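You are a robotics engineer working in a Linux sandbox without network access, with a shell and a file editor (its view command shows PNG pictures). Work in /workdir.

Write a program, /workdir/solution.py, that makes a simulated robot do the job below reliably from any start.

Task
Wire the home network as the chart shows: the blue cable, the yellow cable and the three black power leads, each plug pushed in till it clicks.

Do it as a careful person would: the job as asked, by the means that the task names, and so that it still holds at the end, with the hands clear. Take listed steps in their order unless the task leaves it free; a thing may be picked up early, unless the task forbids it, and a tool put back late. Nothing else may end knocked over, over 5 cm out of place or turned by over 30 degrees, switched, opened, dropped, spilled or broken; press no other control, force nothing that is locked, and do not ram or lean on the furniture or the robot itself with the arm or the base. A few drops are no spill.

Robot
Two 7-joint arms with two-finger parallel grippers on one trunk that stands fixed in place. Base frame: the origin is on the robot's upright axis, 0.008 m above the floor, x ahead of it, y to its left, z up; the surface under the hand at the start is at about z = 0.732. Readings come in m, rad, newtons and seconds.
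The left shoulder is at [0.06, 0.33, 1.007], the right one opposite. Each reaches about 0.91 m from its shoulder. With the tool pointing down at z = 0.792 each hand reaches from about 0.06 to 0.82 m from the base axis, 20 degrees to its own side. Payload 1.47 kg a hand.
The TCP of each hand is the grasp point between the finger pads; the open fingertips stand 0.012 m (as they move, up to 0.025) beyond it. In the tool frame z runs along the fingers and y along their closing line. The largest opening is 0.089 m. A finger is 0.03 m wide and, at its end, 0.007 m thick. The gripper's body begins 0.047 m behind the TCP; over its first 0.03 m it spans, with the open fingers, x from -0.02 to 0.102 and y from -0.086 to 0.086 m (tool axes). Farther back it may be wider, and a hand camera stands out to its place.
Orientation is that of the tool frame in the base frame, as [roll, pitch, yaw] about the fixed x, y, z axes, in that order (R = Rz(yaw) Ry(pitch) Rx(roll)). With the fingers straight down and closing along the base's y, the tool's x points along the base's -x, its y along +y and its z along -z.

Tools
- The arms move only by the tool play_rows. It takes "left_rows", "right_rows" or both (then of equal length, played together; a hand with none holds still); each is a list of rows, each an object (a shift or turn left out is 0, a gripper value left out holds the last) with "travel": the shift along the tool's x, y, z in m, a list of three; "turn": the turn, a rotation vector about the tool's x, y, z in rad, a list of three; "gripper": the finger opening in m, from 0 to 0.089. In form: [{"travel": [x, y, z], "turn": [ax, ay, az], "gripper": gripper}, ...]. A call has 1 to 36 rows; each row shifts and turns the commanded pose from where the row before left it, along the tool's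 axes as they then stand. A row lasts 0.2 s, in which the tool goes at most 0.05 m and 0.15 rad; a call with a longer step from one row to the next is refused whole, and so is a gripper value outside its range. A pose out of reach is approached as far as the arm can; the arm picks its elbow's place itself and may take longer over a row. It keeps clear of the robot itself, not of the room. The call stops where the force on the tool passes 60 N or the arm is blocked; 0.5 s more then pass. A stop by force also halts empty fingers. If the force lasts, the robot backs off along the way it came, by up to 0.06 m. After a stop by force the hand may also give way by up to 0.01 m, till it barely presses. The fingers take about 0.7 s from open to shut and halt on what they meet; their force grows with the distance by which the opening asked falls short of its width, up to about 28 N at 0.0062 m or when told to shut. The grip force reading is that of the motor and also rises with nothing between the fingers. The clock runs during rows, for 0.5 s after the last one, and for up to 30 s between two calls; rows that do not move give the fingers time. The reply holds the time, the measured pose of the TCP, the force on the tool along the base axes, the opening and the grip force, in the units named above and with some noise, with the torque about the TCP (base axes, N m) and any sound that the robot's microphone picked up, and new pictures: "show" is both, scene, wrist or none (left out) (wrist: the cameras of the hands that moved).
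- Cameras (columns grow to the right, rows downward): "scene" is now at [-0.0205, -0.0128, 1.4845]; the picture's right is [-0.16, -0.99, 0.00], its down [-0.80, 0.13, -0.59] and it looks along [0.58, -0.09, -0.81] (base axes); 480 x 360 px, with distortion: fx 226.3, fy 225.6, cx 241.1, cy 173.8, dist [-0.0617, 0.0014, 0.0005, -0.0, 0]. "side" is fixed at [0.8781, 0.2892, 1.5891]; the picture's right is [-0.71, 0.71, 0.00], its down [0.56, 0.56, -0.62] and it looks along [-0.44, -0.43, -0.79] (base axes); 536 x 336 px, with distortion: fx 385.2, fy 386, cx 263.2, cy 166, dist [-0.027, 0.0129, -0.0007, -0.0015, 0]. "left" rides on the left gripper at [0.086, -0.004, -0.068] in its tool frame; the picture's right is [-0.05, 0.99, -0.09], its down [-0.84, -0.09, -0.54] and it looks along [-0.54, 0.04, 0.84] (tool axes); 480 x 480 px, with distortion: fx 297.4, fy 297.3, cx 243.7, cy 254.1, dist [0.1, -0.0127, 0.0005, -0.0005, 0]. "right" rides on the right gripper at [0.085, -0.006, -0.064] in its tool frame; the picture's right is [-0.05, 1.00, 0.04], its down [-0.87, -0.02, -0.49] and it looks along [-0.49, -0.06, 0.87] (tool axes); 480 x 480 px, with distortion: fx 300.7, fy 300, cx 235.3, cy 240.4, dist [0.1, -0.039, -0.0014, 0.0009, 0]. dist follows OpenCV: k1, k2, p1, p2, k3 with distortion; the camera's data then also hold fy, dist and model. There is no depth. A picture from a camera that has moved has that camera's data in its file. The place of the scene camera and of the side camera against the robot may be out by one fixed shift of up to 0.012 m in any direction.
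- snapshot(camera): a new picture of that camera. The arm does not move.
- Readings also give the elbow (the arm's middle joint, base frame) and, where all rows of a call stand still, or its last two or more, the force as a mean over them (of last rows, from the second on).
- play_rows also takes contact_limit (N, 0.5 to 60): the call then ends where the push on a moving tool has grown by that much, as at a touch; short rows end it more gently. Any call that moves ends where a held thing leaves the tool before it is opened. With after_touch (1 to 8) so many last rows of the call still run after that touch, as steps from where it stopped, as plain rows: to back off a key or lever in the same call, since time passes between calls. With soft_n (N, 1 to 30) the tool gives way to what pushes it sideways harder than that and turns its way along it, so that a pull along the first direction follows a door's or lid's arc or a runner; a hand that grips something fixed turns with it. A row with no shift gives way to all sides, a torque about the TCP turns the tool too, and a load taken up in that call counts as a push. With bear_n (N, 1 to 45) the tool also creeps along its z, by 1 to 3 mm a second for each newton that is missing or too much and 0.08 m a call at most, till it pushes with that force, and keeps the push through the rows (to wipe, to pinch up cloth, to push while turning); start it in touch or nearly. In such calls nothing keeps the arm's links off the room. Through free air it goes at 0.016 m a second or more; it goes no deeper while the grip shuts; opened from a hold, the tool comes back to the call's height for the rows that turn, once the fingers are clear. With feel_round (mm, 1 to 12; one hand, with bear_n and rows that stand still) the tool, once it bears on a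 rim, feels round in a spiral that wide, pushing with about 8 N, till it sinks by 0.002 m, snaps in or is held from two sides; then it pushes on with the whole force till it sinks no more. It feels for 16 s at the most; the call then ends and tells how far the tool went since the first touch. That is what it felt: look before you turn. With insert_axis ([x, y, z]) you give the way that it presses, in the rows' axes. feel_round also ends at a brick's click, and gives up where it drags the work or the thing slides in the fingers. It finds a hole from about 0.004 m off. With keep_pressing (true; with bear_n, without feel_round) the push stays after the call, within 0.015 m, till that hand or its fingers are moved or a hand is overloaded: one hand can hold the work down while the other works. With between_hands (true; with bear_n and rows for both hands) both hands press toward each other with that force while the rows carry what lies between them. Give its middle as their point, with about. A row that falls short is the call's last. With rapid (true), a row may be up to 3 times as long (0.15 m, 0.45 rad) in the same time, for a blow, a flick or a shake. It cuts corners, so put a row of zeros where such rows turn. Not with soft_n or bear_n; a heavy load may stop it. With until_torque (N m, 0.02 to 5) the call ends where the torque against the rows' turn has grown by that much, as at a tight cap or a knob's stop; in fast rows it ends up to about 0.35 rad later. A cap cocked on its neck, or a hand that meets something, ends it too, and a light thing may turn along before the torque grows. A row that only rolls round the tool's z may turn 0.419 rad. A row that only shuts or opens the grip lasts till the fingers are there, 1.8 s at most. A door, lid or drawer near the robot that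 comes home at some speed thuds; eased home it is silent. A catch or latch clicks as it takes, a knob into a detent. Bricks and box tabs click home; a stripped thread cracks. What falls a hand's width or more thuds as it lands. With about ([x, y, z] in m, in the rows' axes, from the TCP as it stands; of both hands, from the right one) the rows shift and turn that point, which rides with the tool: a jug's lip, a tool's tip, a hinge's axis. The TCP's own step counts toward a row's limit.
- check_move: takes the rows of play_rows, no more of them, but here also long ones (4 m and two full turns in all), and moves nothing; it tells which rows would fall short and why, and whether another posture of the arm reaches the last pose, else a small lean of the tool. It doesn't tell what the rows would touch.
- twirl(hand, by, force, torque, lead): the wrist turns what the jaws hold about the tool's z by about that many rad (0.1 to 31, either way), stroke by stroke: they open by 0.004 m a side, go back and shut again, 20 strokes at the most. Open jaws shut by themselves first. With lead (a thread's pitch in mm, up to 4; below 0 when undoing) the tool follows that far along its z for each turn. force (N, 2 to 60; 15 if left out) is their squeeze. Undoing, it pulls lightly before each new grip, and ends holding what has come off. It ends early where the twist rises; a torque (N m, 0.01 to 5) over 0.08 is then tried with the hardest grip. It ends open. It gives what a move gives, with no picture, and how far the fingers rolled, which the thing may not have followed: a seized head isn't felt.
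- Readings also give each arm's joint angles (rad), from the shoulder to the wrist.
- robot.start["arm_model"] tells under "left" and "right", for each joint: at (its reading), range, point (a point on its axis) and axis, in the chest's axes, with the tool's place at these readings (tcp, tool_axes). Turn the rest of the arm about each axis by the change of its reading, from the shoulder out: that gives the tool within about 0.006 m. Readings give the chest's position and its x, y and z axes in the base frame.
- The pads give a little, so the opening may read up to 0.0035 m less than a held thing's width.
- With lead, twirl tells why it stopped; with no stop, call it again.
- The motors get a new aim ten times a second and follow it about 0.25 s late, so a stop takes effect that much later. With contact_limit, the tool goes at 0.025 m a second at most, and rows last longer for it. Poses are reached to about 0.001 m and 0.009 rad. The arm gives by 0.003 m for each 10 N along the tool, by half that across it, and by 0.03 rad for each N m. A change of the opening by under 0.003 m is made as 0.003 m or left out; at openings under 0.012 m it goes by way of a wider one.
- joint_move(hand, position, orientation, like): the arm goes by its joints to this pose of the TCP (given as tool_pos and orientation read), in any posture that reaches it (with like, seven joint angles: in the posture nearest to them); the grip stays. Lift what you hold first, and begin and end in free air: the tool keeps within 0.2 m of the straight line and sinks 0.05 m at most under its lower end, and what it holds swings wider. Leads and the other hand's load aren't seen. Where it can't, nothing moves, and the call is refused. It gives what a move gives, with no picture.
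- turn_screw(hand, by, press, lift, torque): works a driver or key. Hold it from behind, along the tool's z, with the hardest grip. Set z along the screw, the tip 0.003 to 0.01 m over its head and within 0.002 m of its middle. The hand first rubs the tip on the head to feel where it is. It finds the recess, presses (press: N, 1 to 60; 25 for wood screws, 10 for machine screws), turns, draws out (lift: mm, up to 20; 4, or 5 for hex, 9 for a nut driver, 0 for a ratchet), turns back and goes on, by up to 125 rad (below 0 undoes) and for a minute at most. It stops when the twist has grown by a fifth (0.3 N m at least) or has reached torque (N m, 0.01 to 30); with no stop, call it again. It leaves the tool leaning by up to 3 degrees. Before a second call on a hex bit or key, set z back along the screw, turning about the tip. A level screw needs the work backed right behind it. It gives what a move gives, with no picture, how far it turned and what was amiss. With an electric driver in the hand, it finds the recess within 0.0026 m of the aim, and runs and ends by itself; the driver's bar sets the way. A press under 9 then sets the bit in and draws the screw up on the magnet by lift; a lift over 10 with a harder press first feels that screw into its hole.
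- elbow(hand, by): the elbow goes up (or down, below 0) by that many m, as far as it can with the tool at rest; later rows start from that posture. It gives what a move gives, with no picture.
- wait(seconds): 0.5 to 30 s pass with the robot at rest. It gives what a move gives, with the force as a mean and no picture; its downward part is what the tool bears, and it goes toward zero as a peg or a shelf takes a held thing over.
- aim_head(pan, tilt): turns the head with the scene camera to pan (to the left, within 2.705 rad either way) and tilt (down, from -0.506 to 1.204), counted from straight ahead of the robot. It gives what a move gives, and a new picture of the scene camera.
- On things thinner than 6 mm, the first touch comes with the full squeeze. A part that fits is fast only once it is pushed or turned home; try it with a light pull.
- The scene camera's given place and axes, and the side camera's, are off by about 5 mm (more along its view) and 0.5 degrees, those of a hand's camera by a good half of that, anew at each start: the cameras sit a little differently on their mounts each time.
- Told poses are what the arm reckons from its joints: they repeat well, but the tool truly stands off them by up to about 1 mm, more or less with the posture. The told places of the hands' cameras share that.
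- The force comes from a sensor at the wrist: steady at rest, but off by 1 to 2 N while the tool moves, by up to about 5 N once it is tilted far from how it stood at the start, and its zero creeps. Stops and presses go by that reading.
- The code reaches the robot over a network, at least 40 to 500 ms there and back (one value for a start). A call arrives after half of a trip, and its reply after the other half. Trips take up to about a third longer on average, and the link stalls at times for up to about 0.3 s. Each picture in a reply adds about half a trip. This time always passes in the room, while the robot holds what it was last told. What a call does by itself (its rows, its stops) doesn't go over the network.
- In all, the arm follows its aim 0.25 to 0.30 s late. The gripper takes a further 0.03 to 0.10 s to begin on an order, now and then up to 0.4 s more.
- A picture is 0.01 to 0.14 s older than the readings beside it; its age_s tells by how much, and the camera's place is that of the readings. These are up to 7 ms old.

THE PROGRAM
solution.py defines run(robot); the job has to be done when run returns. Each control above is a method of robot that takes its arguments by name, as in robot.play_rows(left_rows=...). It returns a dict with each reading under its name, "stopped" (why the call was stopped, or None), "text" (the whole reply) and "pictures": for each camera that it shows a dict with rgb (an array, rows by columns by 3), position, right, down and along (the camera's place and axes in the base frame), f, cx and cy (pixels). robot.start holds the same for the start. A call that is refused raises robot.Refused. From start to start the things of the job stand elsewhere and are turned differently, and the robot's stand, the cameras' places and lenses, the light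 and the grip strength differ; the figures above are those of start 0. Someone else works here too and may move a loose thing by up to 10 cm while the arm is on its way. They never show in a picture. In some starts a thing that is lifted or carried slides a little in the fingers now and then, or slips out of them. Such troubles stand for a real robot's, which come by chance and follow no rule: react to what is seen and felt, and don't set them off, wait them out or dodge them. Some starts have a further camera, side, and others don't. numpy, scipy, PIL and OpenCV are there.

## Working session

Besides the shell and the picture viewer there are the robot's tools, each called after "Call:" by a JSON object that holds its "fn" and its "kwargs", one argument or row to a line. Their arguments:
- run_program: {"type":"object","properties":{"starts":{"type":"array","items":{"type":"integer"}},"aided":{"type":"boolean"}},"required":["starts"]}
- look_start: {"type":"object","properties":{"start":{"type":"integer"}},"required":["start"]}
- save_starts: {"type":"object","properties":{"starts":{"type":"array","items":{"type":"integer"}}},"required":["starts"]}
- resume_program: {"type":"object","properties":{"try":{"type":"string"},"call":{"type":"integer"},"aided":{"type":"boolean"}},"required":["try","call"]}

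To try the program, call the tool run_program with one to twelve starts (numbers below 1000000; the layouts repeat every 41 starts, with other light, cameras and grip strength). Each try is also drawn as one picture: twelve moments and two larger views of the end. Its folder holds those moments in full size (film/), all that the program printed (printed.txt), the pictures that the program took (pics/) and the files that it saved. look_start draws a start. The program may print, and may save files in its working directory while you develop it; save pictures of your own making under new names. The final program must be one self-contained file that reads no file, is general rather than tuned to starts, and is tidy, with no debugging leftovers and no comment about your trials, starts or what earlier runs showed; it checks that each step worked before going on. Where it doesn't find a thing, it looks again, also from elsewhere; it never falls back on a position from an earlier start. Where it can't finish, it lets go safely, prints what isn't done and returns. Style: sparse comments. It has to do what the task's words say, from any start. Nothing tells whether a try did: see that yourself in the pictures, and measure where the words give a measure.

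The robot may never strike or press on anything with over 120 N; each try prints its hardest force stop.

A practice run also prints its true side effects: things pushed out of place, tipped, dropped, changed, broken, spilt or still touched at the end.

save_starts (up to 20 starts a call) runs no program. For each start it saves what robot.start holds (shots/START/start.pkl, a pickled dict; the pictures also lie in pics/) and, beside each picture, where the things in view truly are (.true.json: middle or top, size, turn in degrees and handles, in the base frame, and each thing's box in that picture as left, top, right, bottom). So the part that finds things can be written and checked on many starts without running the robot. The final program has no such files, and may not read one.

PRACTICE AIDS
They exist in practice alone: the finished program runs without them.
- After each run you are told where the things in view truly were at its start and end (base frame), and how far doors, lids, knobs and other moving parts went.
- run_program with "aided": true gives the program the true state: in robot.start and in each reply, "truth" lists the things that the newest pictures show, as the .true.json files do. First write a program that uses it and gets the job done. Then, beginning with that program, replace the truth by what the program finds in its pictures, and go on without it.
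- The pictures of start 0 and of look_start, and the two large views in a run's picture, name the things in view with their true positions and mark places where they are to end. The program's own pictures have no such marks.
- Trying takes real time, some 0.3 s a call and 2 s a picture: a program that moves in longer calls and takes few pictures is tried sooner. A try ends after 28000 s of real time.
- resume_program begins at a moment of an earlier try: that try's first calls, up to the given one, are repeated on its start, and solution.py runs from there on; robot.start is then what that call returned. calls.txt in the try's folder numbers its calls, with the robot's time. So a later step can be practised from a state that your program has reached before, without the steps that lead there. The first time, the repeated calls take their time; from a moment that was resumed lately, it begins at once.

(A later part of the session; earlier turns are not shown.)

```bash
cd /workdir/dev && cat p5_arms.py p6_plan.py wrap.py util.py
```

```text
# ---------------------------------------------------------------- arms

TIP = np.array([0, 0, 0.0246])
EASY_POSTURE = np.array([0.9, -0.4, -0.4, 2.0, -0.2, 1.5, -2.5])


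class Arms:
    """Moves the hands through stances and keeps the latest readings."""

    def __init__(self, robot):
        self.robot = robot
        self.reading = dict(robot.start)
        self.sounds = ''
        self.aim = {hand: self.stance(hand, 0.0) for hand in HANDS}
        self.shoulder = {hand: np.add(robot.start['chest position'], robot.start['arm_model'][hand]['point'][0])
                         for hand in HANDS}
        self.shift, self.eye, self.fits = {}, {}, {hand: [] for hand in HANDS}
        for hand in HANDS:
            self.calibrate(hand)

    def call(self, name, **arguments):
        reply = getattr(self.robot, name)(**arguments)
        kept = {k: v for k, v in self.reading.items() if k.startswith(('left_', 'right_'))}
        self.reading = {**kept, **reply}
        self.sounds += str(reply.get('heard') or '')
        return self.reading

    def stance(self, hand, near_yaw=None):
        point, axes = tool_pose(self.reading, hand)
        yaw, lean, pitch = Rotation.from_matrix(axes @ FINGERS_DOWN).as_euler('ZXY')
        near_yaw = self.aim[hand][3] if near_yaw is None else near_yaw
        return np.r_[point, near_yaw + wrap(yaw - near_yaw), -pitch, lean]

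    def opening(self, hand):
        return self.reading[hand + '_grip_width']

    def pictured(self, hand):
        if hand not in (self.reading.get('pictures') or {}):
            self.call('snapshot', camera=hand)
        return self.reading

    def view(self, hand, reading=None):
        return View(reading or self.pictured(hand), hand, self.shift[hand])

    def calibrate(self, hand):
        view = View(self.pictured(hand), hand)
        shift, quality = camera_shift(view)
        self.fits[hand].append((quality, shift @ view.tool))
        least = max(0.5, max(q for q, _ in self.fits[hand]) - 0.15)
        self.shift[hand] = np.median([s for q, s in self.fits[hand] if q >= least] or [np.zeros(3)], 0)
        self.eye[hand] = (view.eye - view.tcp) @ view.tool + self.shift[hand]

    def stretch(self, hand, stances):
        """The share of the arm's comfortable reach that stances take."""
        down = tool_axes(*stances[..., 3:].T)[..., 2]
        arm = stances[..., :3] - 0.15 * down - self.shoulder[hand]
        along = (arm * down).sum(-1)
        return np.hypot(along, np.sqrt((arm * arm).sum(-1) - along ** 2) - 0.076) / 0.628

    def rows(self, hand, way, step, swing=0.125):
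        rows, last = [], self.aim[hand]
        for goal in way:
            change = goal - last
            count = max(np.linalg.norm(change[:3]) / step, (np.hypot(*change[3:5]) + abs(change[5])) / swing, 1)
            for here in np.linspace(last, goal, int(np.ceil(count)) + 1)[1:]:
                axes = tool_axes(*last[3:])
                rows.append({'travel': ((here - last)[:3] @ axes).tolist(),
                             'turn': Rotation.from_matrix(axes.T @ tool_axes(*here[3:])).as_rotvec().tolist()})
                last = here
        return rows

    def can_move(self, hand, way):
        reply = self.robot.check_move(**{hand + '_rows': self.rows(hand, way, 0.2, 0.7)[:36]})
        return 'would fall short' not in reply['text']

    def move(self, ways, step=0.045, opening=None, look=False, **options):
        """Plays each hand's way, all at once, and tells whether they got to its end."""
        rows = {hand: self.rows(hand, way, step) for hand, way in ways.items()}
        count = max(map(len, rows.values())) + look
        for hand in rows:
            rows[hand] += [{} for _ in range(count - len(rows[hand]))]
            if opening is not None:
                rows[hand][0]['gripper'] = opening
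        for first in range(0, count, 36):
            show = {'show': 'wrist'} if look and first + 36 >= count else {}
            self.call('play_rows', **{h + '_rows': r[first:first + 36] for h, r in rows.items()}, **show, **options)
            arrived = not self.reading['stopped'] and 'out of reach' not in self.reading['text']
            if not arrived:
                break
        for hand, way in ways.items():
            self.aim[hand] = way[-1] if arrived else self.stance(hand, (self.aim[hand][3] + way[-1][3]) / 2)
        return arrived

    def grip(self, hand, opening):
        self.call('play_rows', **{hand + '_rows': [{'gripper': opening}]})
        return self.opening(hand)

    def ease(self, hand):
        """Brings an arm whose joints have wandered back to an easy posture."""
        off = np.abs(self.reading[hand + '_joint angles'] - EASY_POSTURE)
        if (off > [1.9, 1.5, 1.9, 2.0, 1.6, 1.25, 2.0]).any():
            try:
                self.call('joint_move', hand=hand, position=[0.4, SIDE[hand] * 0.3, 1.1],
                          orientation=[np.pi, 0, np.pi], like=EASY_POSTURE.tolist())
            except self.robot.Refused:
                return
            self.aim[hand] = self.stance(hand, 0.0)


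# ---------------------------------------------------------------- planning

CARRY_HEIGHT = 0.065
ROOMY = 0.075       # a plug this far from the devices can be taken even when the sockets are full


@dataclass
class Hold:
    """A plug in a hand: its tip in the tool frame, and the hand's tilt and extra yaw when the plug is level."""
    hand: str
    plug: Plug
    tip: np.ndarray
    tilt: float
    turn: float
    firm: bool

    def at(self, tip, yaw, lean=0.0):
        return stance(tip, yaw + self.turn, self.tilt, lean, of=self.tip)


def in_room(points, stances):
    """Tool frame points for each of several stances."""
    return np.einsum('nij,kj->nki', tool_axes(*stances[:, 3:].T), points) + stances[:, None, :3]


def backed(one, by):
    return np.r_[one[:3] - by * tool_axes(*one[3:])[:, 2], one[3:]]


def moved(one, by):
    return np.r_[one[:3] + by, one[3:]]


def within_wrist(hand, bench, stances):
    """The same finger positions, with the hand turned half round where the wrist needs that."""
    yaw = wrap(stances[:, 3] - bench.yaw)
    flip = SIDE[hand] * yaw < -0.5
    turned = np.c_[stances[:, :3], bench.yaw + yaw + flip * np.pi * SIDE[hand], stances[:, 4:]]
    turned[flip, 4:] *= -1
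    return turned


def hand_outline(opening):
    profile = [(0.015, 0.007, 0), (0.0155, 0.012, 0.016), (0.0175, 0.015, 0.03), (0.018, 0.019, 0.046),
               (0.018, 0.033, 0.061), (0.018, 0.04, 0.072)]
    fingers = [lattice([-x, 0, x], [-opening / 2 - y, opening / 2 + y], [TIP[2] - back]) for x, y, back in profile]
    return np.concatenate(fingers + [lattice([-0.028, 0.028], [-0.065, 0, 0.065], [-0.047]),
                                     lattice([0.065, 0.105], [-0.025, 0.025], [-0.047, -0.09]),
                                     lattice([-0.07, 0.05], [-0.05, 0.05], [-0.1])])


def clearance(bench, taken, stances, opening, device_top=0.074):
    """How far the hand stays from the devices, the aerials, the chart and the plugs in the taken sockets."""
    along, out, up = bench.coordinates(in_room(hand_outline(opening), stances))
    blocks = [(-0.06, 0.76, 0.002, device_top), (0.53, 0.75, -0.06, 0.2), (0.0, 0.72, -0.115, 0.3)]
    blocks += [(s - 0.008, s + 0.008, 0.042, 0.052) for s in taken]
    gaps = [np.max([first - along, along - last, out - front, up - top], 0) for first, last, front, top in blocks]
    return np.min(gaps, (0, 2))


def clutter(views, stances, inner, opening):
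    """The share of the fingertips' way, down and shut, that something seems to lie in."""
    across = np.linspace(inner, opening / 2 + 0.008, 6)
    points = lattice(span(0.016, 0.002), np.r_[across, -across], TIP[2] - np.array([0.0005, 0.004, 0.008]))
    blocked = ramp(occupied(views, in_room(points, stances)), 0.4, 0.75)
    return blocked.reshape(len(stances), -1, 3).max(2).mean(1)


def plug_grasps(plug, floor, opening):
    """Stances that take a plug by its sides; how much of a side the pad covers; whether they leave its end free."""
    half, axes = np.array(plug.kind.half), plug_axes(np.r_[plug.pose[:5], 0])
    shift, tilt, lean, lift = lattice([-0.007, -0.011, -0.016, -0.02, 0, 0.007, 0.013, 0.019],
                                      [0.12, 0.04, 0.25, 0.4, -0.2, -0.4], span(0.3, 0.1), [0.0015, 0.0055]).T
    tool = tool_axes(plug.pose[3], tilt, lean)
    down = tool_axes(plug.pose[3], 0 * tilt, lean)[:, :, 2]
    tips = plug.place + shift[:, None] * axes[:, 0]
    lowest = tips[:, 2] - 0.0145 * np.abs(tool[:, 2, 0]) - (opening / 2 + 0.007) * np.abs(tool[:, 2, 1])
    tips = tips + down * np.minimum((lowest - floor - lift) / -down[:, 2], half[2] + 0.002)[:, None]
    side = plug.place + lattice(np.linspace(-1, 1, 15), [0], np.linspace(-0.93, 0.93, 12)) * half @ axes.T
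    x, _, z = np.einsum('nki,nij->jnk', side - tips[:, None], tool)
    covered = ((np.abs(x) < 0.015) & (z < -0.0005)).mean(1)
    level = tilt - plug.pose[4]
    ready = (shift < -0.005) & (level > 0) & (level < 0.48) & (np.abs(lean) < 0.15) & (covered > 0.3)
    return np.c_[tips - tool @ TIP, np.full_like(tilt, plug.pose[3]), tilt, lean], covered, ready


def crowding(views, poses):
    """How much lies where plugs at these poses (x, y, z, yaw) and the fingers round them would be."""
    patch = lattice(span(0.039, 0.003), span(0.03, 0.003), [0])
    weight = np.exp(-(patch[:, 0] / 0.034) ** 4 - (patch[:, 1] / 0.024) ** 4)
    shown = seen(views, 'any', placed(patch, poses))
    return np.where(np.isfinite(shown).any(0), ramp(known_mean(shown), 0.1, 0.6), 0.5) @ weight / weight.sum()


import pickle as _pk, time as _tm, traceback as _tb
_run = run
class _Proxy:
    def __init__(s, robot):
        s._r = robot; s.start = robot.start; s.Refused = robot.Refused; s.t0 = _tm.time(); s.n = 0; s.t = 0; s.truth = {}
        s.f = open('log.pks', 'wb'); s._put('start', {}, robot.start)
    def _put(s, name, k, r):
        r = dict(r)
        r['pictures'] = {c: {**p, 'rgb': cv2.imencode('.jpg', p['rgb'][..., ::-1], [1, 96, cv2.IMWRITE_JPEG_SAMPLING_FACTOR, cv2.IMWRITE_JPEG_SAMPLING_FACTOR_444])[1], 'jpg': 1} for c, p in (r.get('pictures') or {}).items()}
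        if r.get('truth'): s.truth[s.n] = r['truth']
        tag = '/'.join(f.name for f in _tb.extract_stack()[-8:-2] if f.name not in ('call', 'move', 'run', '<module>', 'view', 'work', 'step'))
        _pk.dump((tag, name, r, k), s.f); s.f.flush()
    def __getattr__(s, name):
        def f(**k):
            r = getattr(s._r, name)(**k); s.n += 1; s._put(name, k, r); s.t = r.get('t', s.t)
            if r.get('heard'): dbg('HEARD', r['heard'])
            if r.get('stopped') and 'changed by as much' not in r['stopped']: dbg('STOP', r['stopped'][:170])
            if name == 'joint_move': dbg('JOINT_MOVE')
            for l in r['text'].split('\n'):
                if 'out of reach' in l: dbg('SHORT', l[:250])
            return r
        return f
def tell(job, p, fine=False):
    if p.pose is None: return None
    s, d, h = job.bench.coordinates(p.place) * 1000
    o = '%s%d(%d,%d,%d,%d m%.2f' % (p.colour[2], job.plugs.index(p), s, d, h, np.degrees(wrap(p.pose[3] - job.bench.yaw)), p.match)
    T = [t for n, ts in _P.truth.items() if n > _P.n - (1 if fine else 4) for t in ts if 'plug' in t['name'] and p.colour in t['name']]
    if T:
        t = min(T, key=lambda t: np.linalg.norm(t['centre'] - p.place)); a = heading(np.radians(t['yaw'] + 90))
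        e = (p.place - t['centre'] + a * .0015 * (p.colour != 'black')) * 1000; ay = np.degrees(wrap(p.pose[3] - np.radians(t['yaw'] + 90)))
        if fine or np.linalg.norm(e) > 8 or abs(ay) > 20: o += ' %s %.1f %.1f %.1f %d t%d' % ('e' if np.linalg.norm(e) < 3 and abs(ay) < 6 else 'ERR', e @ a, np.cross(a, e)[2], e[2], ay, t['tilt'])
    return o + ')'
def dbg(*a):
    with np.printoptions(precision=3, suppress=True, linewidth=400):
        print('[c%d t%.0f r%.0f]' % (_P.n, _P.t, _tm.time() - _P.t0), *[round(float(x), 4) if isinstance(x, float) else x for x in a], flush=True, file=_D)
_step = Wiring.step
def _logged_step(job):
    with open('state.pks', 'ab') as f:
        _pk.dump((_P.n, job.bench.row, job.bench.table, job.sockets, job.links, job.arms.shift, job.arms.eye, dict(job.arms.aim),
                  [{**vars(p), 'strangers': [job.plugs.index(q) for q in p.strangers]} for p in job.plugs]), f)
    if _tm.time() - _P.t0 > _LIMIT: raise Stuck('dev time limit')
    return _step(job)
Wiring.step = _logged_step
_LIMIT = 2400
def run(robot):
    global _P, _D
    _D = open('dbg.txt', 'w'); _P = _Proxy(robot)
    _run(_P)
    print('real time %.0f' % (_tm.time() - _P.t0))
import pickle, json, numpy as np, cv2, glob, os
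def load(n): return pickle.load(open(f'/workdir/shots/{n}/start.pkl','rb'))
def truth(n):
    out={}
    for f in glob.glob(f'/workdir/shots/{n}/pics/*.true.json'):
        for t in json.load(open(f))['things']:
            out[(t['name'],tuple(t['centre']))]=t
    return list(out.values())
def save(name,rgb,s=1):
    if s!=1: rgb=cv2.resize(rgb,None,fx=s,fy=s,interpolation=cv2.INTER_CUBIC)
    if rgb.ndim==2: rgb=np.dstack([rgb]*3)
    cv2.imwrite('/workdir/v/'+name+'.png',np.ascontiguousarray(rgb[...,::-1]))
def tile(ims,n):
    h=max(i.shape[0] for i in ims); w=max(i.shape[1] for i in ims)
    r=(len(ims)+n-1)//n
    o=np.zeros((r*h,n*w,3),np.uint8)
    for k,i in enumerate(ims):
        if i.ndim==2: i=np.dstack([i]*3)
        o[k//n*h:k//n*h+i.shape[0],k%n*w:k%n*w+i.shape[1]]=i
    return o
def lab(im,t):
    im=np.ascontiguousarray(im.copy()); cv2.putText(im,str(t),(3,15),0,.5,(255,255,0),1); return im
def rundir(k): return sorted(glob.glob('/workdir/runs/%03d_*'%k))[0]
def log(k): return pickle.load(open(rundir(k)+'/log.pkl','rb'))
def pics(k): return [(t,c,p) for t,n,r in log(k) for c,p in (r.get('pictures') or {}).items()]
class Cam:
    def __init__(s,p):
        s.rgb=p['rgb']; s.o=np.array(p['position'],float)
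        R=np.array([p['right'],p['down'],p['along']],float); u,_,vt=np.linalg.svd(R); s.R=u@vt
        s.K=np.array([[p['f'],0,p['cx']],[0,p.get('fy',p['f']),p['cy']],[0,0,1.]]); s.d=np.array(p.get('dist',[0]*5),float)
    def px(s,P):
        c=(np.asarray(P,float)-s.o)@s.R.T
        z=np.maximum(c[...,2],1e-3); x=c[...,0]/z; y=c[...,1]/z; r=np.minimum(x*x+y*y,2.2)
        k1,k2,p1,p2,k3=s.d; g=1+r*(k1+r*(k2+r*k3))
        u=x*g+2*p1*x*y+p2*(r+2*x*x); v=y*g+p1*(r+2*y*y)+2*p2*x*y
        return np.stack([s.K[0,0]*u+s.K[0,2],s.K[1,1]*v+s.K[1,2]],-1)
    def ray(s,uv):
        n=cv2.undistortPoints(np.array(uv,float).reshape(-1,1,2),s.K,s.d).reshape(-1,2)
        d=np.c_[n,np.ones(len(n))]@s.R; d/=np.linalg.norm(d,axis=1)[:,None]
        return d.reshape(np.shape(uv)[:-1]+(3,))
    def sample(s,P,img=None):
        m=s.px(P).astype(np.float32)
        return cv2.remap(s.rgb if img is None else img,m[...,0],m[...,1],cv2.INTER_CUBIC)
def tri(obs):
    A=np.zeros((3,3)); b=np.zeros(3)
    for c,uv in obs:
        d=c.ray(uv); M=np.eye(3)-np.outer(d,d); A+=M; b+=M@c.o
    P=np.linalg.solve(A,b)
    return P,[np.round(c.px(P)-uv,1) for c,uv in obs]
def grid(o,u,v,us,vs): return np.asarray(o)+np.asarray(us)[None,:,None]*np.asarray(u)+np.asarray(vs)[:,None,None]*np.asarray(v)
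from scipy.spatial.transform import Rotation as Rot
def pose(r,h): return np.array(r[h+'_tool_pos']),Rot.from_euler('xyz',r[h+'_orientation']).as_matrix()
STARTS=[n for n in range(41) if n!=8]
def log2(k):
    d=rundir(k) if isinstance(k,int) else k
    f=open(d+'/log.pks','rb');out=[]
    while 1:
        try: e=pickle.load(f)
        except Exception: return out
        for p in e[2]['pictures'].values(): p['rgb']=cv2.imdecode(p['rgb'],1)[...,::-1 if p.get('jpg') else 1]
        out.append(e)
D10=[1,3,5,6,19,24,32,40]
def data10(n):
    from src import View
    d='/workdir/runs/010_start%d'%n; L=log2(d); row,S,tz,shift,T=pickle.load(open(d+'/meta.pkl','rb'))
    T.sort(key=lambda t:-t['centre'][1]); V=lambda i,h:View(L[i][2],h,shift[h])
    survey=[V(i,h) for h in ('left','right') for i in (8,7)]
    close=[[V(9+3*(k%5)+j,'left' if k<5 else 'right') for j in range(3)] for k in range(10)]
    return row,tz,T,V(6,'left'),survey,close,L
```

```bash
cd /workdir/dev && cat p7_job.py
```

```text
# ---------------------------------------------------------------- the job

class Wiring:
    def __init__(self, robot):
        self.arms = Arms(robot)
        self.bench = None
        self.sockets = np.zeros((len(SOCKET_Y), 3))
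        self.links = []
        self.plugs = [Plug(colour) for colour in ['black'] * 6 + ['yellow'] * 2 + ['blue'] * 2]
        self.views = []
        self.hold = None

    # ---- getting about

    def camera(self, hand, along, out, up, tilt):
        return stance(self.bench.point(along, out, up), self.bench.yaw, tilt, of=self.arms.eye[hand])

    def over(self, hand, goal, height=0.115):
        """A way to the goal that keeps the hand high, and away from the devices while it turns."""
        start, way = self.arms.aim[hand], []
        turning = abs(goal[3] - start[3]) > 0.3
        for one in (start, goal):
            _, out, up = self.bench.coordinates(one[:3])
            high = moved(one, UP * max(0, height - up))
            way.append([high, moved(high, self.bench.out * max(0, 0.09 - out) * turning)])
        way = [start] + way[0] + way[1][::-1] + [goal]
        return [b for a, b in zip(way, way[1:]) if not np.allclose(a, b)] or [goal]

    def look(self, goals):
        if not self.arms.move({hand: self.over(hand, goal) for hand, goal in goals.items()}, opening=OPEN, look=True):
            for hand, goal in goals.items():
                self.arms.move({hand: self.over(hand, goal)}, contact_limit=15)
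        return [paint(self.arms.view(hand), self.bench) for hand in goals]

    def park(self, *hands):
        goals = {hand: self.camera(hand, 0.35 - SIDE[hand] * 0.47, 0.23, 0.27, 0.05) for hand in hands}
        ways = {hand: self.over(hand, goal) for hand, goal in goals.items() if not np.allclose(goal, self.arms.aim[hand])}
        if ways:
            self.arms.move(ways)

    def withdraw(self, hand):
        start = backed(self.arms.aim[hand], 0.035)
        up = self.bench.coordinates(start[:3])[2]
        self.arms.move({hand: [start, moved(start, UP * max(0.005, 0.115 - up))]}, step=0.02)

    def taken(self):
        return [self.bench.coordinates(self.sockets[plug.socket])[0] for plug in self.plugs if plug.seated]

    def nearest_hand(self, point):
        return min(HANDS, key=lambda hand: np.linalg.norm(point - self.arms.shoulder[hand]))

    # ---- getting to know the place

    def find_devices(self):
        for hand in HANDS:
            self.arms.ease(hand)
        for x, y, z, tilt in ((0.36, 0.25, 1.04, 0.1), (0.42, 0.2, 1.08, 0.15), (0.32, 0.3, 1.1, 0.1)):
            self.arms.move({hand: [stance(np.array([x, SIDE[hand] * y - 0.03, z]), 0.0, tilt)] for hand in HANDS},
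                           opening=OPEN, look=True)
            for hand in HANDS:
                self.arms.calibrate(hand)
            row, match = find_row([self.arms.view(hand) for hand in HANDS])
            dbg('row', row, match)
            if match > 0.25:
                self.bench = Bench(row, row[2] - SOCKET_HEIGHT)
                if self.measure_sockets():
                    return
        raise Stuck('the devices were not found')

    def measure_sockets(self):
        matches = np.zeros(len(SOCKET_Y))
        for devices in ((0, 2), (1, 3)):
            readings = {hand: [] for hand in HANDS}
            for aside, *rest in ((-0.04, 0.15, 0.14, 0.42), (0, 0.105, 0.195, 0.1), (0.04, 0.15, 0.14, 0.42)):
                self.look({hand: self.camera(hand, aside - SOCKET_Y[SOCKET_DEVICE == device].mean(), *rest)
                           for hand, device in zip(HANDS, devices)})
                for hand in HANDS:
                    self.arms.calibrate(hand)
                    readings[hand].append(self.arms.reading)
            for hand, device in zip(HANDS, devices):
                views, own = [self.arms.view(hand, reading) for reading in readings[hand]], SOCKET_DEVICE == device
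                self.sockets[own], matches[own] = find_sockets(views, self.bench.row, device)
        x, y, z = self.sockets.T
        line = np.polyfit(y, x, 1)
        dbg('sockets', matches, (np.polyval(line, y) - x) * 1000, (z - z.mean()) * 1000, np.diff(y) * -1000)
        if matches.mean() < 0.7 or np.abs(np.polyval(line, y) - x).max() > 0.004 or np.ptp(z) > 0.007:
            return False
        row = np.array([np.polyval(line, y[0]), y[0], z.mean(), -np.arctan(line[0])])
        self.bench = Bench(row, row[2] - SOCKET_HEIGHT)
        return True

    def read_links(self):
        readings = []
        for hand, along, out in (('left', 0.3, 0.15), ('left', 0.38, 0.17), ('left', 0.24, 0.13),
                                 ('right', 0.46, 0.13), ('right', 0.38, 0.15), ('right', 0.32, 0.19)):
            self.park(OTHER[hand])
            links = read_chart(self.look({hand: self.camera(hand, along, out, 0.27, 0.85)})[0], self.bench.row)
            dbg('chart', links)
            if links:
                readings.append(sorted(links))
                if readings.count(readings[-1]) > 1:
                    break
        if not readings:
            raise Stuck('the chart could not be read')
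        self.links = sorted(max(readings, key=readings.count), key=lambda link: (
            list(KINDS).index(link[0]), abs(SOCKET_Y[link[1]] + SOCKET_Y[link[2]] - SOCKET_Y[-1])))

    def touch_table(self):
        """Finds the table's height with the shut fingers, at a bare spot for each hand."""
        heights = []
        for hand in HANDS:
            self.park(OTHER[hand])
            spots = self.bench.point(*lattice(0.35 - SIDE[hand] * np.arange(0.1, 0.38, 0.02),
                                              np.arange(0.07, 0.25, 0.01), [0]).T)
            spot = spots[crowding(self.views, np.c_[spots, np.full(len(spots), self.bench.yaw)]).argmin()]
            down = stance(spot, self.bench.yaw, of=TIP)
            self.arms.move({hand: self.over(hand, moved(down, UP * 0.025))}, opening=0.015)
            self.arms.move({hand: [moved(down, UP * 0.005)]}, step=0.004, contact_limit=5)
            if not self.arms.move({hand: [moved(down, UP * -0.007)]}, step=0.001, contact_limit=3.5):
                heights.append(self.arms.stance(hand)[2] - TIP[2])
            dbg('touch', hand, heights, self.bench.table, self.arms.reading[hand + '_contact_force'])
            self.withdraw(hand)
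        heights = [h for h in heights if abs(h - self.bench.table) < 0.005 and h < min(heights) + 0.0022]
        if heights:
            self.bench = Bench(self.bench.row, np.mean(heights))

    # ---- finding plugs

    def loose(self, colour=None):
        return [plug for plug in self.plugs if not plug.seated and colour in (None, plug.colour)]

    def survey(self):
        self.views = []
        for aside, *rest in ((0.35, 0.27, 0.27, -0.15), (0.15, 0.27, 0.27, -0.15),
                             (0.15, 0.21, 0.25, 0.05), (0.35, 0.21, 0.25, 0.05)):
            self.views += self.look({hand: self.camera(hand, 0.35 - SIDE[hand] * aside, *rest) for hand in HANDS})
        along = np.arange(-0.13, 0.86, 0.002)[None]
        table = self.bench.point(along, np.arange(0.004, 0.34, 0.002)[:, None], 0.007)
        tops = self.bench.point(along, np.arange(-0.08, 0.01, 0.002)[:, None], 0.078)
        for colour in KINDS:
            plugs = self.loose(colour)
            found = find_plugs(self.views, colour, table) if plugs else []
            if sum(other.match > 0.4 for other in found) < len(plugs):
                found += [other for other in find_plugs(self.views, colour, tops) if other.match > 0.5]
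            follow(plugs, found)
            dbg('survey', colour, np.round([f.match for f in found[:9]], 2), [tell(self, p) for p in plugs])
        for hand in HANDS:
            self.arms.ease(hand)

    def inspect(self, hand, plug):
        """Measures a plug from close by. Returns the views, or None if it isn't where it was."""
        along, out, up = self.bench.coordinates(plug.place)
        up = 0.078 if up > 0.06 else 0.007
        views = []
        for aside, nearer, tilt in ((-0.07, 0.08, -0.05), (0.07, 0.08, -0.05), (0, -0.02, -0.22)):
            views += self.look({hand: self.camera(
                hand, along + SIDE[hand] * aside, max(out + nearer, 0.075), up + 0.188, tilt)})
        near = span(0.016, 0.002)
        found = find_plugs(views, plug.colour, self.bench.point(along + near, out + near[:, None], up), close=True)
        found = [other for other in found if other.match > 0.3]
        if not found:
            dbg('inspect: none')
            return None
        best = max(found, key=lambda other: other.match - 20 * np.linalg.norm((other.place - plug.place)[:2]))
        raw = best.pose.copy()  # dbg
        settle(views, self.bench, best)
        plug.pose, plug.match = best.pose, best.match
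        dbg('inspect', tell(self, plug, True), 'raw', round((raw[2] - self.bench.table) * 1000, 1), raw[4:])
        return views

    # ---- taking and laying down

    def hand_for(self, plug):
        """The hand that best reaches both the plug and its socket, else the one nearest the plug."""
        effort = {}
        for hand in HANDS if plug.socket is not None else ():
            flip = SIDE[hand] * wrap(plug.pose[3] - self.bench.yaw) < -0.5
            mouth = self.sockets[plug.socket] + self.bench.out * 0.012
            stretch = self.arms.stretch(hand, np.array([stance(plug.place, plug.pose[3], 0.25, of=TIP),
                                                        stance(mouth, self.bench.yaw, 0.25, of=TIP)])).max()
            if stretch < 1:
                effort[hand] = stretch + 0.3 * flip
        return min(effort, key=effort.get) if effort else self.nearest_hand(plug.place)

    def fits_socket(self, hand, stances):
        return (self.arms.stretch(hand, stances) < 1) & (clearance(self.bench, [], stances, 0.015, 0.0) > 0)

    def plan_grasp(self, hand, plug, views, to_use):
        """The best stance for taking the plug, the opening, whether it suits the socket, and how cluttered it is."""
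        opening = 2 * plug.kind.half[1] + 0.011
        up = self.bench.coordinates(plug.place)[2]
        floor = up - plug.kind.half[2] if up > 0.06 else 0.0
        stances, covered, ready = plug_grasps(plug, self.bench.table + floor, opening)
        stances = within_wrist(hand, self.bench, stances)
        gap = clearance(self.bench, self.taken(), stances, opening, floor - 0.006 if floor else 0.074)
        able = (gap > 0.003) & (covered > 0.14) & (self.arms.stretch(hand, stances) < 1.015)
        if not able.any():
            return None
        stances, covered, ready, gap = stances[able], covered[able], ready[able], gap[able]
        if plug.socket is not None:
            mouth = self.sockets[plug.socket] + self.bench.out * 0.012
            ready &= self.fits_socket(hand, np.array([
                stance(mouth, one[3] - wrap(plug.pose[3] - self.bench.yaw), one[4], of=TIP) for one in stances]))
        blocked = clutter(views, stances, plug.kind.half[1] + 0.0025, opening)
        cost = (12 * blocked - covered + 0.5 * np.abs(stances[:, 5]) + 0.2 * np.abs(np.abs(stances[:, 4]) - 0.12)
                + 0.4 * (to_use & ~ready) + 30 * np.maximum(0, 0.008 - gap))
        k = cost.argmin()
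        dbg('grasp', stances[k], 'cov %.2f ready %d blocked %.3f gap %.3f' % (covered[k], ready[k], blocked[k], gap[k]))
        return stances[k], opening, bool(ready[k]), blocked[k]

    def fetch(self, plug, to_use):
        """Takes a plug in hand; where it can't be got at, shifts it instead. Tells whether it is held."""
        plug.tries += 1
        hand = self.hand_for(plug) if plug.tries % 3 else self.nearest_hand(plug.place)
        dbg('FETCH', hand, tell(self, plug), 'socket', plug.socket, 'tries', plug.tries)
        self.park(OTHER[hand])
        views = self.inspect(hand, plug)
        if not views:
            return False
        grasp = self.plan_grasp(hand, plug, views, to_use)
        if (not grasp or grasp[3] > 0.045 or plug.tries % 4 == 0) and self.tow(plug, views):
            return False
        if not grasp:
            self.shove(plug)
            return False
        return self.pick(hand, plug, *grasp[:3])

    def pick(self, hand, plug, goal, opening, ready):
        arms = self.arms
        if not arms.move({hand: self.over(hand, backed(goal, 0.042))}, step=0.03, opening=opening, look=True):
            return False
        view = paint(arms.view(hand), self.bench)
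        pose, match = climb(lambda poses: outline_match([view], plug.colour, poses, 0.0015),
                            plug.pose, [0.0007, 0.0007, 0, 0.03, 0, 0], 1)
        dbg('hover', match, (pose - plug.pose)[:4] * 1000)
        if match < 0.4 * plug.match or np.linalg.norm(pose[:3] - plug.place) > 0.004:
            self.withdraw(hand)
            return False
        if arms.move({hand: [backed(goal, 0.014)]}, step=0.005, contact_limit=6):
            arms.move({hand: [goal]}, step=0.002, contact_limit=5)
        short = np.linalg.norm(arms.stance(hand)[:3] - goal[:3])
        width = arms.grip(hand, 0) if short < 0.005 else 0
        spare = width - 2 * plug.kind.half[1]
        dbg('pick short %.4f width %.4f' % (short, width), arms.reading[hand + '_contact_force'])
        if not -0.004 < spare < 0.0022:
            arms.grip(hand, opening)
            self.withdraw(hand)
            return False
        point, tool = tool_pose(arms.reading, hand)
        axis = plug.axis @ tool
        self.hold = Hold(hand, plug, (plug.tip - point) @ tool * [1, 0, 1], np.arctan(-axis[2] / axis[0]),
                         np.pi * SIDE[hand] * (axis[0] > 0), ready and short < 0.003 and abs(spare) < 0.0012)
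        arms.move({hand: [backed(arms.aim[hand], 0.028)]}, step=0.01)
        return self.holding()

    def holding(self):
        if self.hold and self.arms.opening(self.hold.hand) < 0.009:
            dbg('LOST', self.arms.opening(self.hold.hand))
            self.release()
        return self.hold is not None

    def release(self):
        hand, kind, self.hold = self.hold.hand, self.hold.plug.kind, None
        self.arms.grip(hand, 2 * kind.half[1] + 0.011)
        self.withdraw(hand)

    def held(self):
        """The held plug's tip and yaw; its pose is brought up to date."""
        hold, now = self.hold, self.arms.stance(self.hold.hand)
        tip, yaw, kind = now[:3] + tool_axes(*now[3:]) @ hold.tip, now[3] - hold.turn, hold.plug.kind
        hold.plug.pose = np.r_[tip - heading(yaw) * (kind.half[0] + kind.nose), yaw, 0, 0]
        return tip, yaw

    def carry(self, *goals):
        hand = self.hold.hand
        way = self.over(hand, goals[0], CARRY_HEIGHT + self.hold.tip[2]) + list(goals[1:])
        arrived = self.arms.move({hand: way}, step=0.022)
        self.held()
        return self.holding() and arrived

    def partner(self, plug):
        others = [a + b - plug.socket for _, a, b in self.links if plug.socket in (a, b)]
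        return next((other for other in self.plugs if other.socket in others), None)

    def lay_down(self):
        """Lays the held plug on a bare spot, within reach of the hand that is to plug it in."""
        hold, bench = self.hold, self.bench
        plug, yaw = hold.plug, self.held()[1]
        along, out, turn = lattice(np.arange(-0.05, 0.76, 0.015), np.arange(0.1, 0.26, 0.01), span(0.5, 0.5)).T
        yaws = bench.yaw + np.clip(yaw - bench.yaw + turn, -1.9, 1.9)
        places = bench.point(along, out, 0.003)
        tips = places + heading(yaws) * (plug.kind.half[0] + plug.kind.nose) + UP * (plug.kind.half[2] - 0.0025)
        stances = np.c_[tips - tool_axes(yaws + hold.turn, hold.tilt) @ hold.tip, yaws + hold.turn,
                        np.tile([hold.tilt, 0], (len(yaws), 1))]
        way = places - plug.place
        cost = np.linalg.norm(way, axis=1) + np.maximum(0, -way @ plug.axis) / 2 + 0.06 * np.abs(turn)
        cost += 10 * np.maximum(0, self.arms.stretch(hold.hand, stances) - 0.96)
        cost += SIDE[hold.hand] * (stances[:, 3] - bench.yaw) < -0.5
        if plug.socket is not None:
            cost += 10 * np.maximum(0, self.arms.stretch(self.nearest_hand(self.sockets[plug.socket]), stances) - 0.88)
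            cost += 10 * np.maximum(0, np.linalg.norm(places - self.partner(plug).place, axis=1) - plug.kind.length + 0.05)
        best = np.argsort(cost)[:700]
        crowd = crowding(self.views, np.c_[places, yaws][best])
        k = best[(cost[best] + 4 * crowd).argmin()]
        dbg('lay down', along[k], out[k], yaws[k], 'crowd', crowd[(cost[best] + 4 * crowd).argmin()])
        if self.carry(moved(stances[k], UP * 0.02)):
            self.arms.move({hold.hand: [stances[k]]}, step=0.003, contact_limit=4)
        if self.hold:
            self.set_down()

    def set_down(self):
        """Lowers the held plug onto whatever is under it and lets go."""
        hand = self.hold.hand
        drop = self.held()[0][2] - self.bench.table - self.hold.plug.kind.half[2]
        if drop > 0.012:
            self.arms.move({hand: [moved(self.arms.aim[hand], -UP * drop)]}, step=0.003, contact_limit=4)
            self.held()
        self.release()

    # ---- shifting a plug that can't be got at

    def tow(self, plug, close_views):
        """Drags a plug to a freer place by its cord. Tells whether there was a place to take the cord."""
        bench, arms, opening = self.bench, self.arms, 0.018
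        views = close_views + self.views
        cord = trace_cord(views, bench, plug, 0.34)[2:]
        if not len(cord):
            return False
        hand = self.nearest_hand(plug.place)
        stances = within_wrist(hand, bench, np.c_[cord[:, :2], np.full(len(cord), bench.table + TIP[2]),
                                                  cord[:, 3] + np.pi, np.zeros((len(cord), 2))])
        leash = np.linalg.norm(cord[:, :3] - plug.place, axis=1)
        gap = clearance(bench, self.taken(), stances, opening)
        cost = leash + 2 * clutter(views, stances + np.r_[UP * 0.002, 0, 0, 0], plug.kind.cord + 0.004, opening)
        cost += (gap < 0.003) + (bench.coordinates(cord[:, :3])[1] > 0.295) + (arms.stretch(hand, stances) > 1.01)
        k = cost.argmin()
        dbg('tow cord', len(cord), 'leash', leash[k], 'cost', cost[k], bench.coordinates(cord[k, :3]))
        if cost[k] > 0.6:
            return False
        way = cord[k, :3] - plug.place
        turn, travel = lattice(span(1.2, 0.1), np.arange(0.04, 0.17, 0.01)).T
        yaws = np.arctan2(way[1], way[0]) + turn
        places = np.r_[plug.place[:2], bench.table + 0.003] + heading(yaws) * travel[:, None]
        ends = places + heading(yaws) * leash[k]
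        along, out, _ = bench.coordinates(ends)
        cost = (travel + 0.03 * np.abs(turn) + 1.5 * crowding(views, np.c_[places, yaws])
                + 4 * np.maximum(0, ROOMY + 0.01 - bench.coordinates(places)[1])
                + (np.abs(out - 0.18) > 0.11) + (np.abs(along - 0.35) > 0.42))
        j = cost.argmin()
        dbg('tow to', bench.coordinates(places[j]), along[j], out[j], turn[j], cost[j])
        end = np.r_[ends[j, :2], stances[k, 2] + 0.02, stances[k, 3:]]
        end[3] = bench.yaw + SIDE[hand] * max(-0.5, SIDE[hand] * (end[3] + turn[j] / 2 - bench.yaw))
        self.park(OTHER[hand])
        if arms.move({hand: self.over(hand, backed(stances[k], 0.04))}, step=0.03, opening=opening):
            if arms.move({hand: [backed(stances[k], 0.004)]}, step=0.004, contact_limit=6):
                arms.move({hand: [backed(stances[k], -0.003)]}, step=0.001, contact_limit=3.5)
            arms.move({hand: [backed(arms.stance(hand), 0.0004)]})
            width = arms.grip(hand, 0)
            dbg('pinch', width, arms.stance(hand)[2] - stances[k, 2], arms.reading[hand + '_contact_force'])
            arms.move({hand: [backed(stances[k], 0.02), end]}, step=0.012)
            arms.move({hand: [backed(arms.aim[hand], -0.012)]}, step=0.004, contact_limit=5)
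            arms.grip(hand, 0.03)
        self.withdraw(hand)
        return True

    def shove(self, plug):
        """Pushes a plug by its tip, along and away from the plank, so that its cord bows out."""
        bench, arms, hand = self.bench, self.arms, self.nearest_hand(plug.place)
        along, out, _ = bench.coordinates(plug.tip)
        toward = -np.sign(plug.axis @ bench.along)

        def at(on, away):
            point = bench.point(along + toward * (on - 0.007), max(out, 0.0175) + away, 0.003)
            return stance(point, bench.yaw, 0.1, of=TIP)
        dbg('shove')
        self.park(OTHER[hand])
        if (arms.move({hand: self.over(hand, backed(at(-0.01, 0.005), 0.04))}, step=0.03, opening=0)
                and arms.move({hand: [at(-0.01, 0.003), at(-0.006, 0)]}, step=0.003, contact_limit=5)):
            arms.move({hand: [at(0.006, 0), at(0.075, 0.018)]}, step=0.004, contact_limit=8)
        self.withdraw(hand)

    # ---- telling the black leads apart

    def tug(self, others):
        """Draws the held plug outward while the other hand watches the far plugs. Returns the one that follows."""
        bench, hold = self.bench, self.hold
        plug, watcher = hold.plug, OTHER[hold.hand]
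        spread = [bench.coordinates(other.place)[0] for other in others]
        middle = (min(spread) + max(spread)) / 2
        grid = bench.point(middle + span(0.28, 0.002), np.arange(0.004, 0.32, 0.002)[:, None], 0.007)

        def watch():
            follow(others, find_plugs([paint(self.arms.view(watcher), bench)], 'black', grid))
            return np.array([other.place for other in others])
        self.look({watcher: self.camera(watcher, middle, 0.28, 0.32, 0.05)})
        before = watch()
        tip, yaw = self.held()
        along, out, _ = bench.coordinates(tip)
        last = 0.35 - SIDE[hold.hand] * 0.46
        for along in np.linspace(along, last, int(abs(last - along) / 0.02) + 2)[1:]:
            arrived = self.arms.move({hold.hand: [hold.at(bench.point(along, max(out, 0.08), 0.035), yaw)]}, step=0.01)
            self.held()
            if not self.holding() or not arrived:
                return None
            now = watch()
            came = ((now - before) * unit(plug.place - before)).sum(1)
            apart = np.linalg.norm(now - plug.place, axis=1)
            dbg('tug', round(along, 3), came * 1000, apart, [round(o.match, 2) for o in others])
            for other, distance in zip(others, apart):
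                if other.match and distance > plug.kind.length + 0.015:
                    plug.strangers.add(other)
                    other.strangers.add(plug)
            ranked = sorted(((c, other) for c, other in zip(came, others) if other not in plug.strangers),
                            key=lambda pair: -pair[0])
            if not ranked:
                return None
            if ranked[0][0] > (0.008 if len(ranked) == 1 else max(0.035, 3 * ranked[1][0])):
                return ranked[0][1]
        return ranked[0][1] if len(ranked) == 1 or ranked[0][0] > max(0.015, 4 * ranked[1][0]) else None

    def choose_lead(self, link):
        """Settles which two plugs make the link. One of them may be in hand afterwards."""
        colour, *sockets = link

        def along(plug):
            return self.bench.coordinates(plug.place)[0]
        free = [plug for plug in self.loose(colour) if plug.socket is None]
        if any(plug.pose is None for plug in free):
            return
        pair = sorted(free, key=along)
        if len(free) > 2:
            left, right = pair[:len(free) // 2], pair[len(free) // 2:]
            plug = max(free, key=lambda p: min(0.44 - abs(along(p) - 0.35), 0.2) + 0.2 * p.match - 0.08 * p.tries)
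            if not self.fetch(plug, True):
                return
            pair = [plug, self.tug(right if plug in left else left)]
            dbg('PAIR', [p and tell(self, p) for p in pair])
            if pair[1] is None:
                return
        for plug, socket in zip(sorted(pair, key=along), sockets):
            plug.socket = socket

    # ---- plugging in

    def insert(self):
        """Pushes the held plug into its socket till it clicks, and lets go. Keeps hold of it if it doesn't."""
        arms, bench, hold = self.arms, self.bench, self.hold
        hand, plug, mouth = hold.hand, hold.plug, self.sockets[hold.plug.socket]

        def at(out, up=0.0):
            return hold.at(mouth + bench.out * out + UP * up, bench.yaw)

        def depth():
            return (mouth - self.held()[0]) @ bench.out

        def push(force, step):
            further = plug.kind.nose - depth() + 0.003 + force * 0.00017
            arms.move({hand: [moved(arms.aim[hand], -bench.out * further)]}, step=step, contact_limit=force)
            dbg('push', force, 'depth %.1f' % (depth() * 1000), (arms.stance(hand) - at(0)) * 1000, arms.opening(hand))

        def clicked():
            return arms.sounds.count('snap') > clicks
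        if not hold.firm or not self.fits_socket(hand, at(-plug.kind.nose)[None])[0]:
            return
        if not self.carry(at(0.08, 0.02), at(0.012, 0.018), at(0.008)):
            return
        dbg('before', tell(self, plug, True))
        clicks = arms.sounds.count('snap')
        push(22, 0.002)
        if not clicked() and depth() > 0.002:
            push(46, 0.001)
        if not clicked() and self.holding() and depth() < plug.kind.nose:
            arms.move({hand: [at(0.003)]}, step=0.003)
            arms.call('play_rows', **{hand + '_rows': [{}] * 3}, bear_n=25, feel_round=6, about=hold.tip.tolist(),
                      insert_axis=(-bench.out @ tool_axes(*at(0)[3:])).tolist())
            arms.aim[hand] = arms.stance(hand)
            dbg('FEEL', 'depth %.1f' % (depth() * 1000), (arms.stance(hand) - at(0)) * 1000, arms.opening(hand))
            if not clicked():
                push(46, 0.001)
        if clicked():
            plug.seated = True
            dbg('SEATED', plug.socket)
            self.release()
        elif self.hold:
            arms.move({hand: [moved(arms.aim[hand], bench.out * 0.03)]}, step=0.003)
            self.holding()

    # ---- the whole job

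    def step(self):
        """Does the next thing there is to do. Tells whether there was any."""
        cramped = [plug for plug in self.loose() if plug.match and plug.tries < 6 and plug.socket is None
                   and self.bench.coordinates(plug.place)[1] < ROOMY]
        waiting = [link for link in self.links
                   if sum(plug.seated and plug.socket in link[1:] for plug in self.plugs) < 2]
        if cramped:
            if self.fetch(max(cramped, key=lambda p: abs(self.bench.coordinates(p.place)[1]) - 0.02 * p.tries), False):
                self.lay_down()
        elif waiting:
            link = min(waiting, key=lambda one: sum(p.tries for p in self.loose() if p.socket in one[1:]) // 8)
            if not any(plug.socket in link[1:] for plug in self.plugs):
                self.choose_lead(link)
            ends = [plug for plug in self.loose() if plug.socket in link[1:]]
            if ends and (self.hold or self.fetch(min(ends, key=lambda p: p.tries // 3), True)):
                self.insert()
            if self.hold:
                self.lay_down()
        return bool(waiting)

    def work(self):
        self.find_devices()
        self.read_links()
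        self.survey()
        self.touch_table()
        for _ in range(45):
            if not self.step():
                return
            self.survey()

    def finish(self):
        if self.hold:
            self.set_down()
        if self.bench:
            self.park(*HANDS)


def run(robot):
    job = Wiring(robot)
    try:
        job.work()
    except (Stuck, robot.Refused) as reason:
        print('Stopped:', reason)
    job.finish()
    for plug in job.loose():
        print('Not done: a %s plug is not plugged in' % plug.colour)
```

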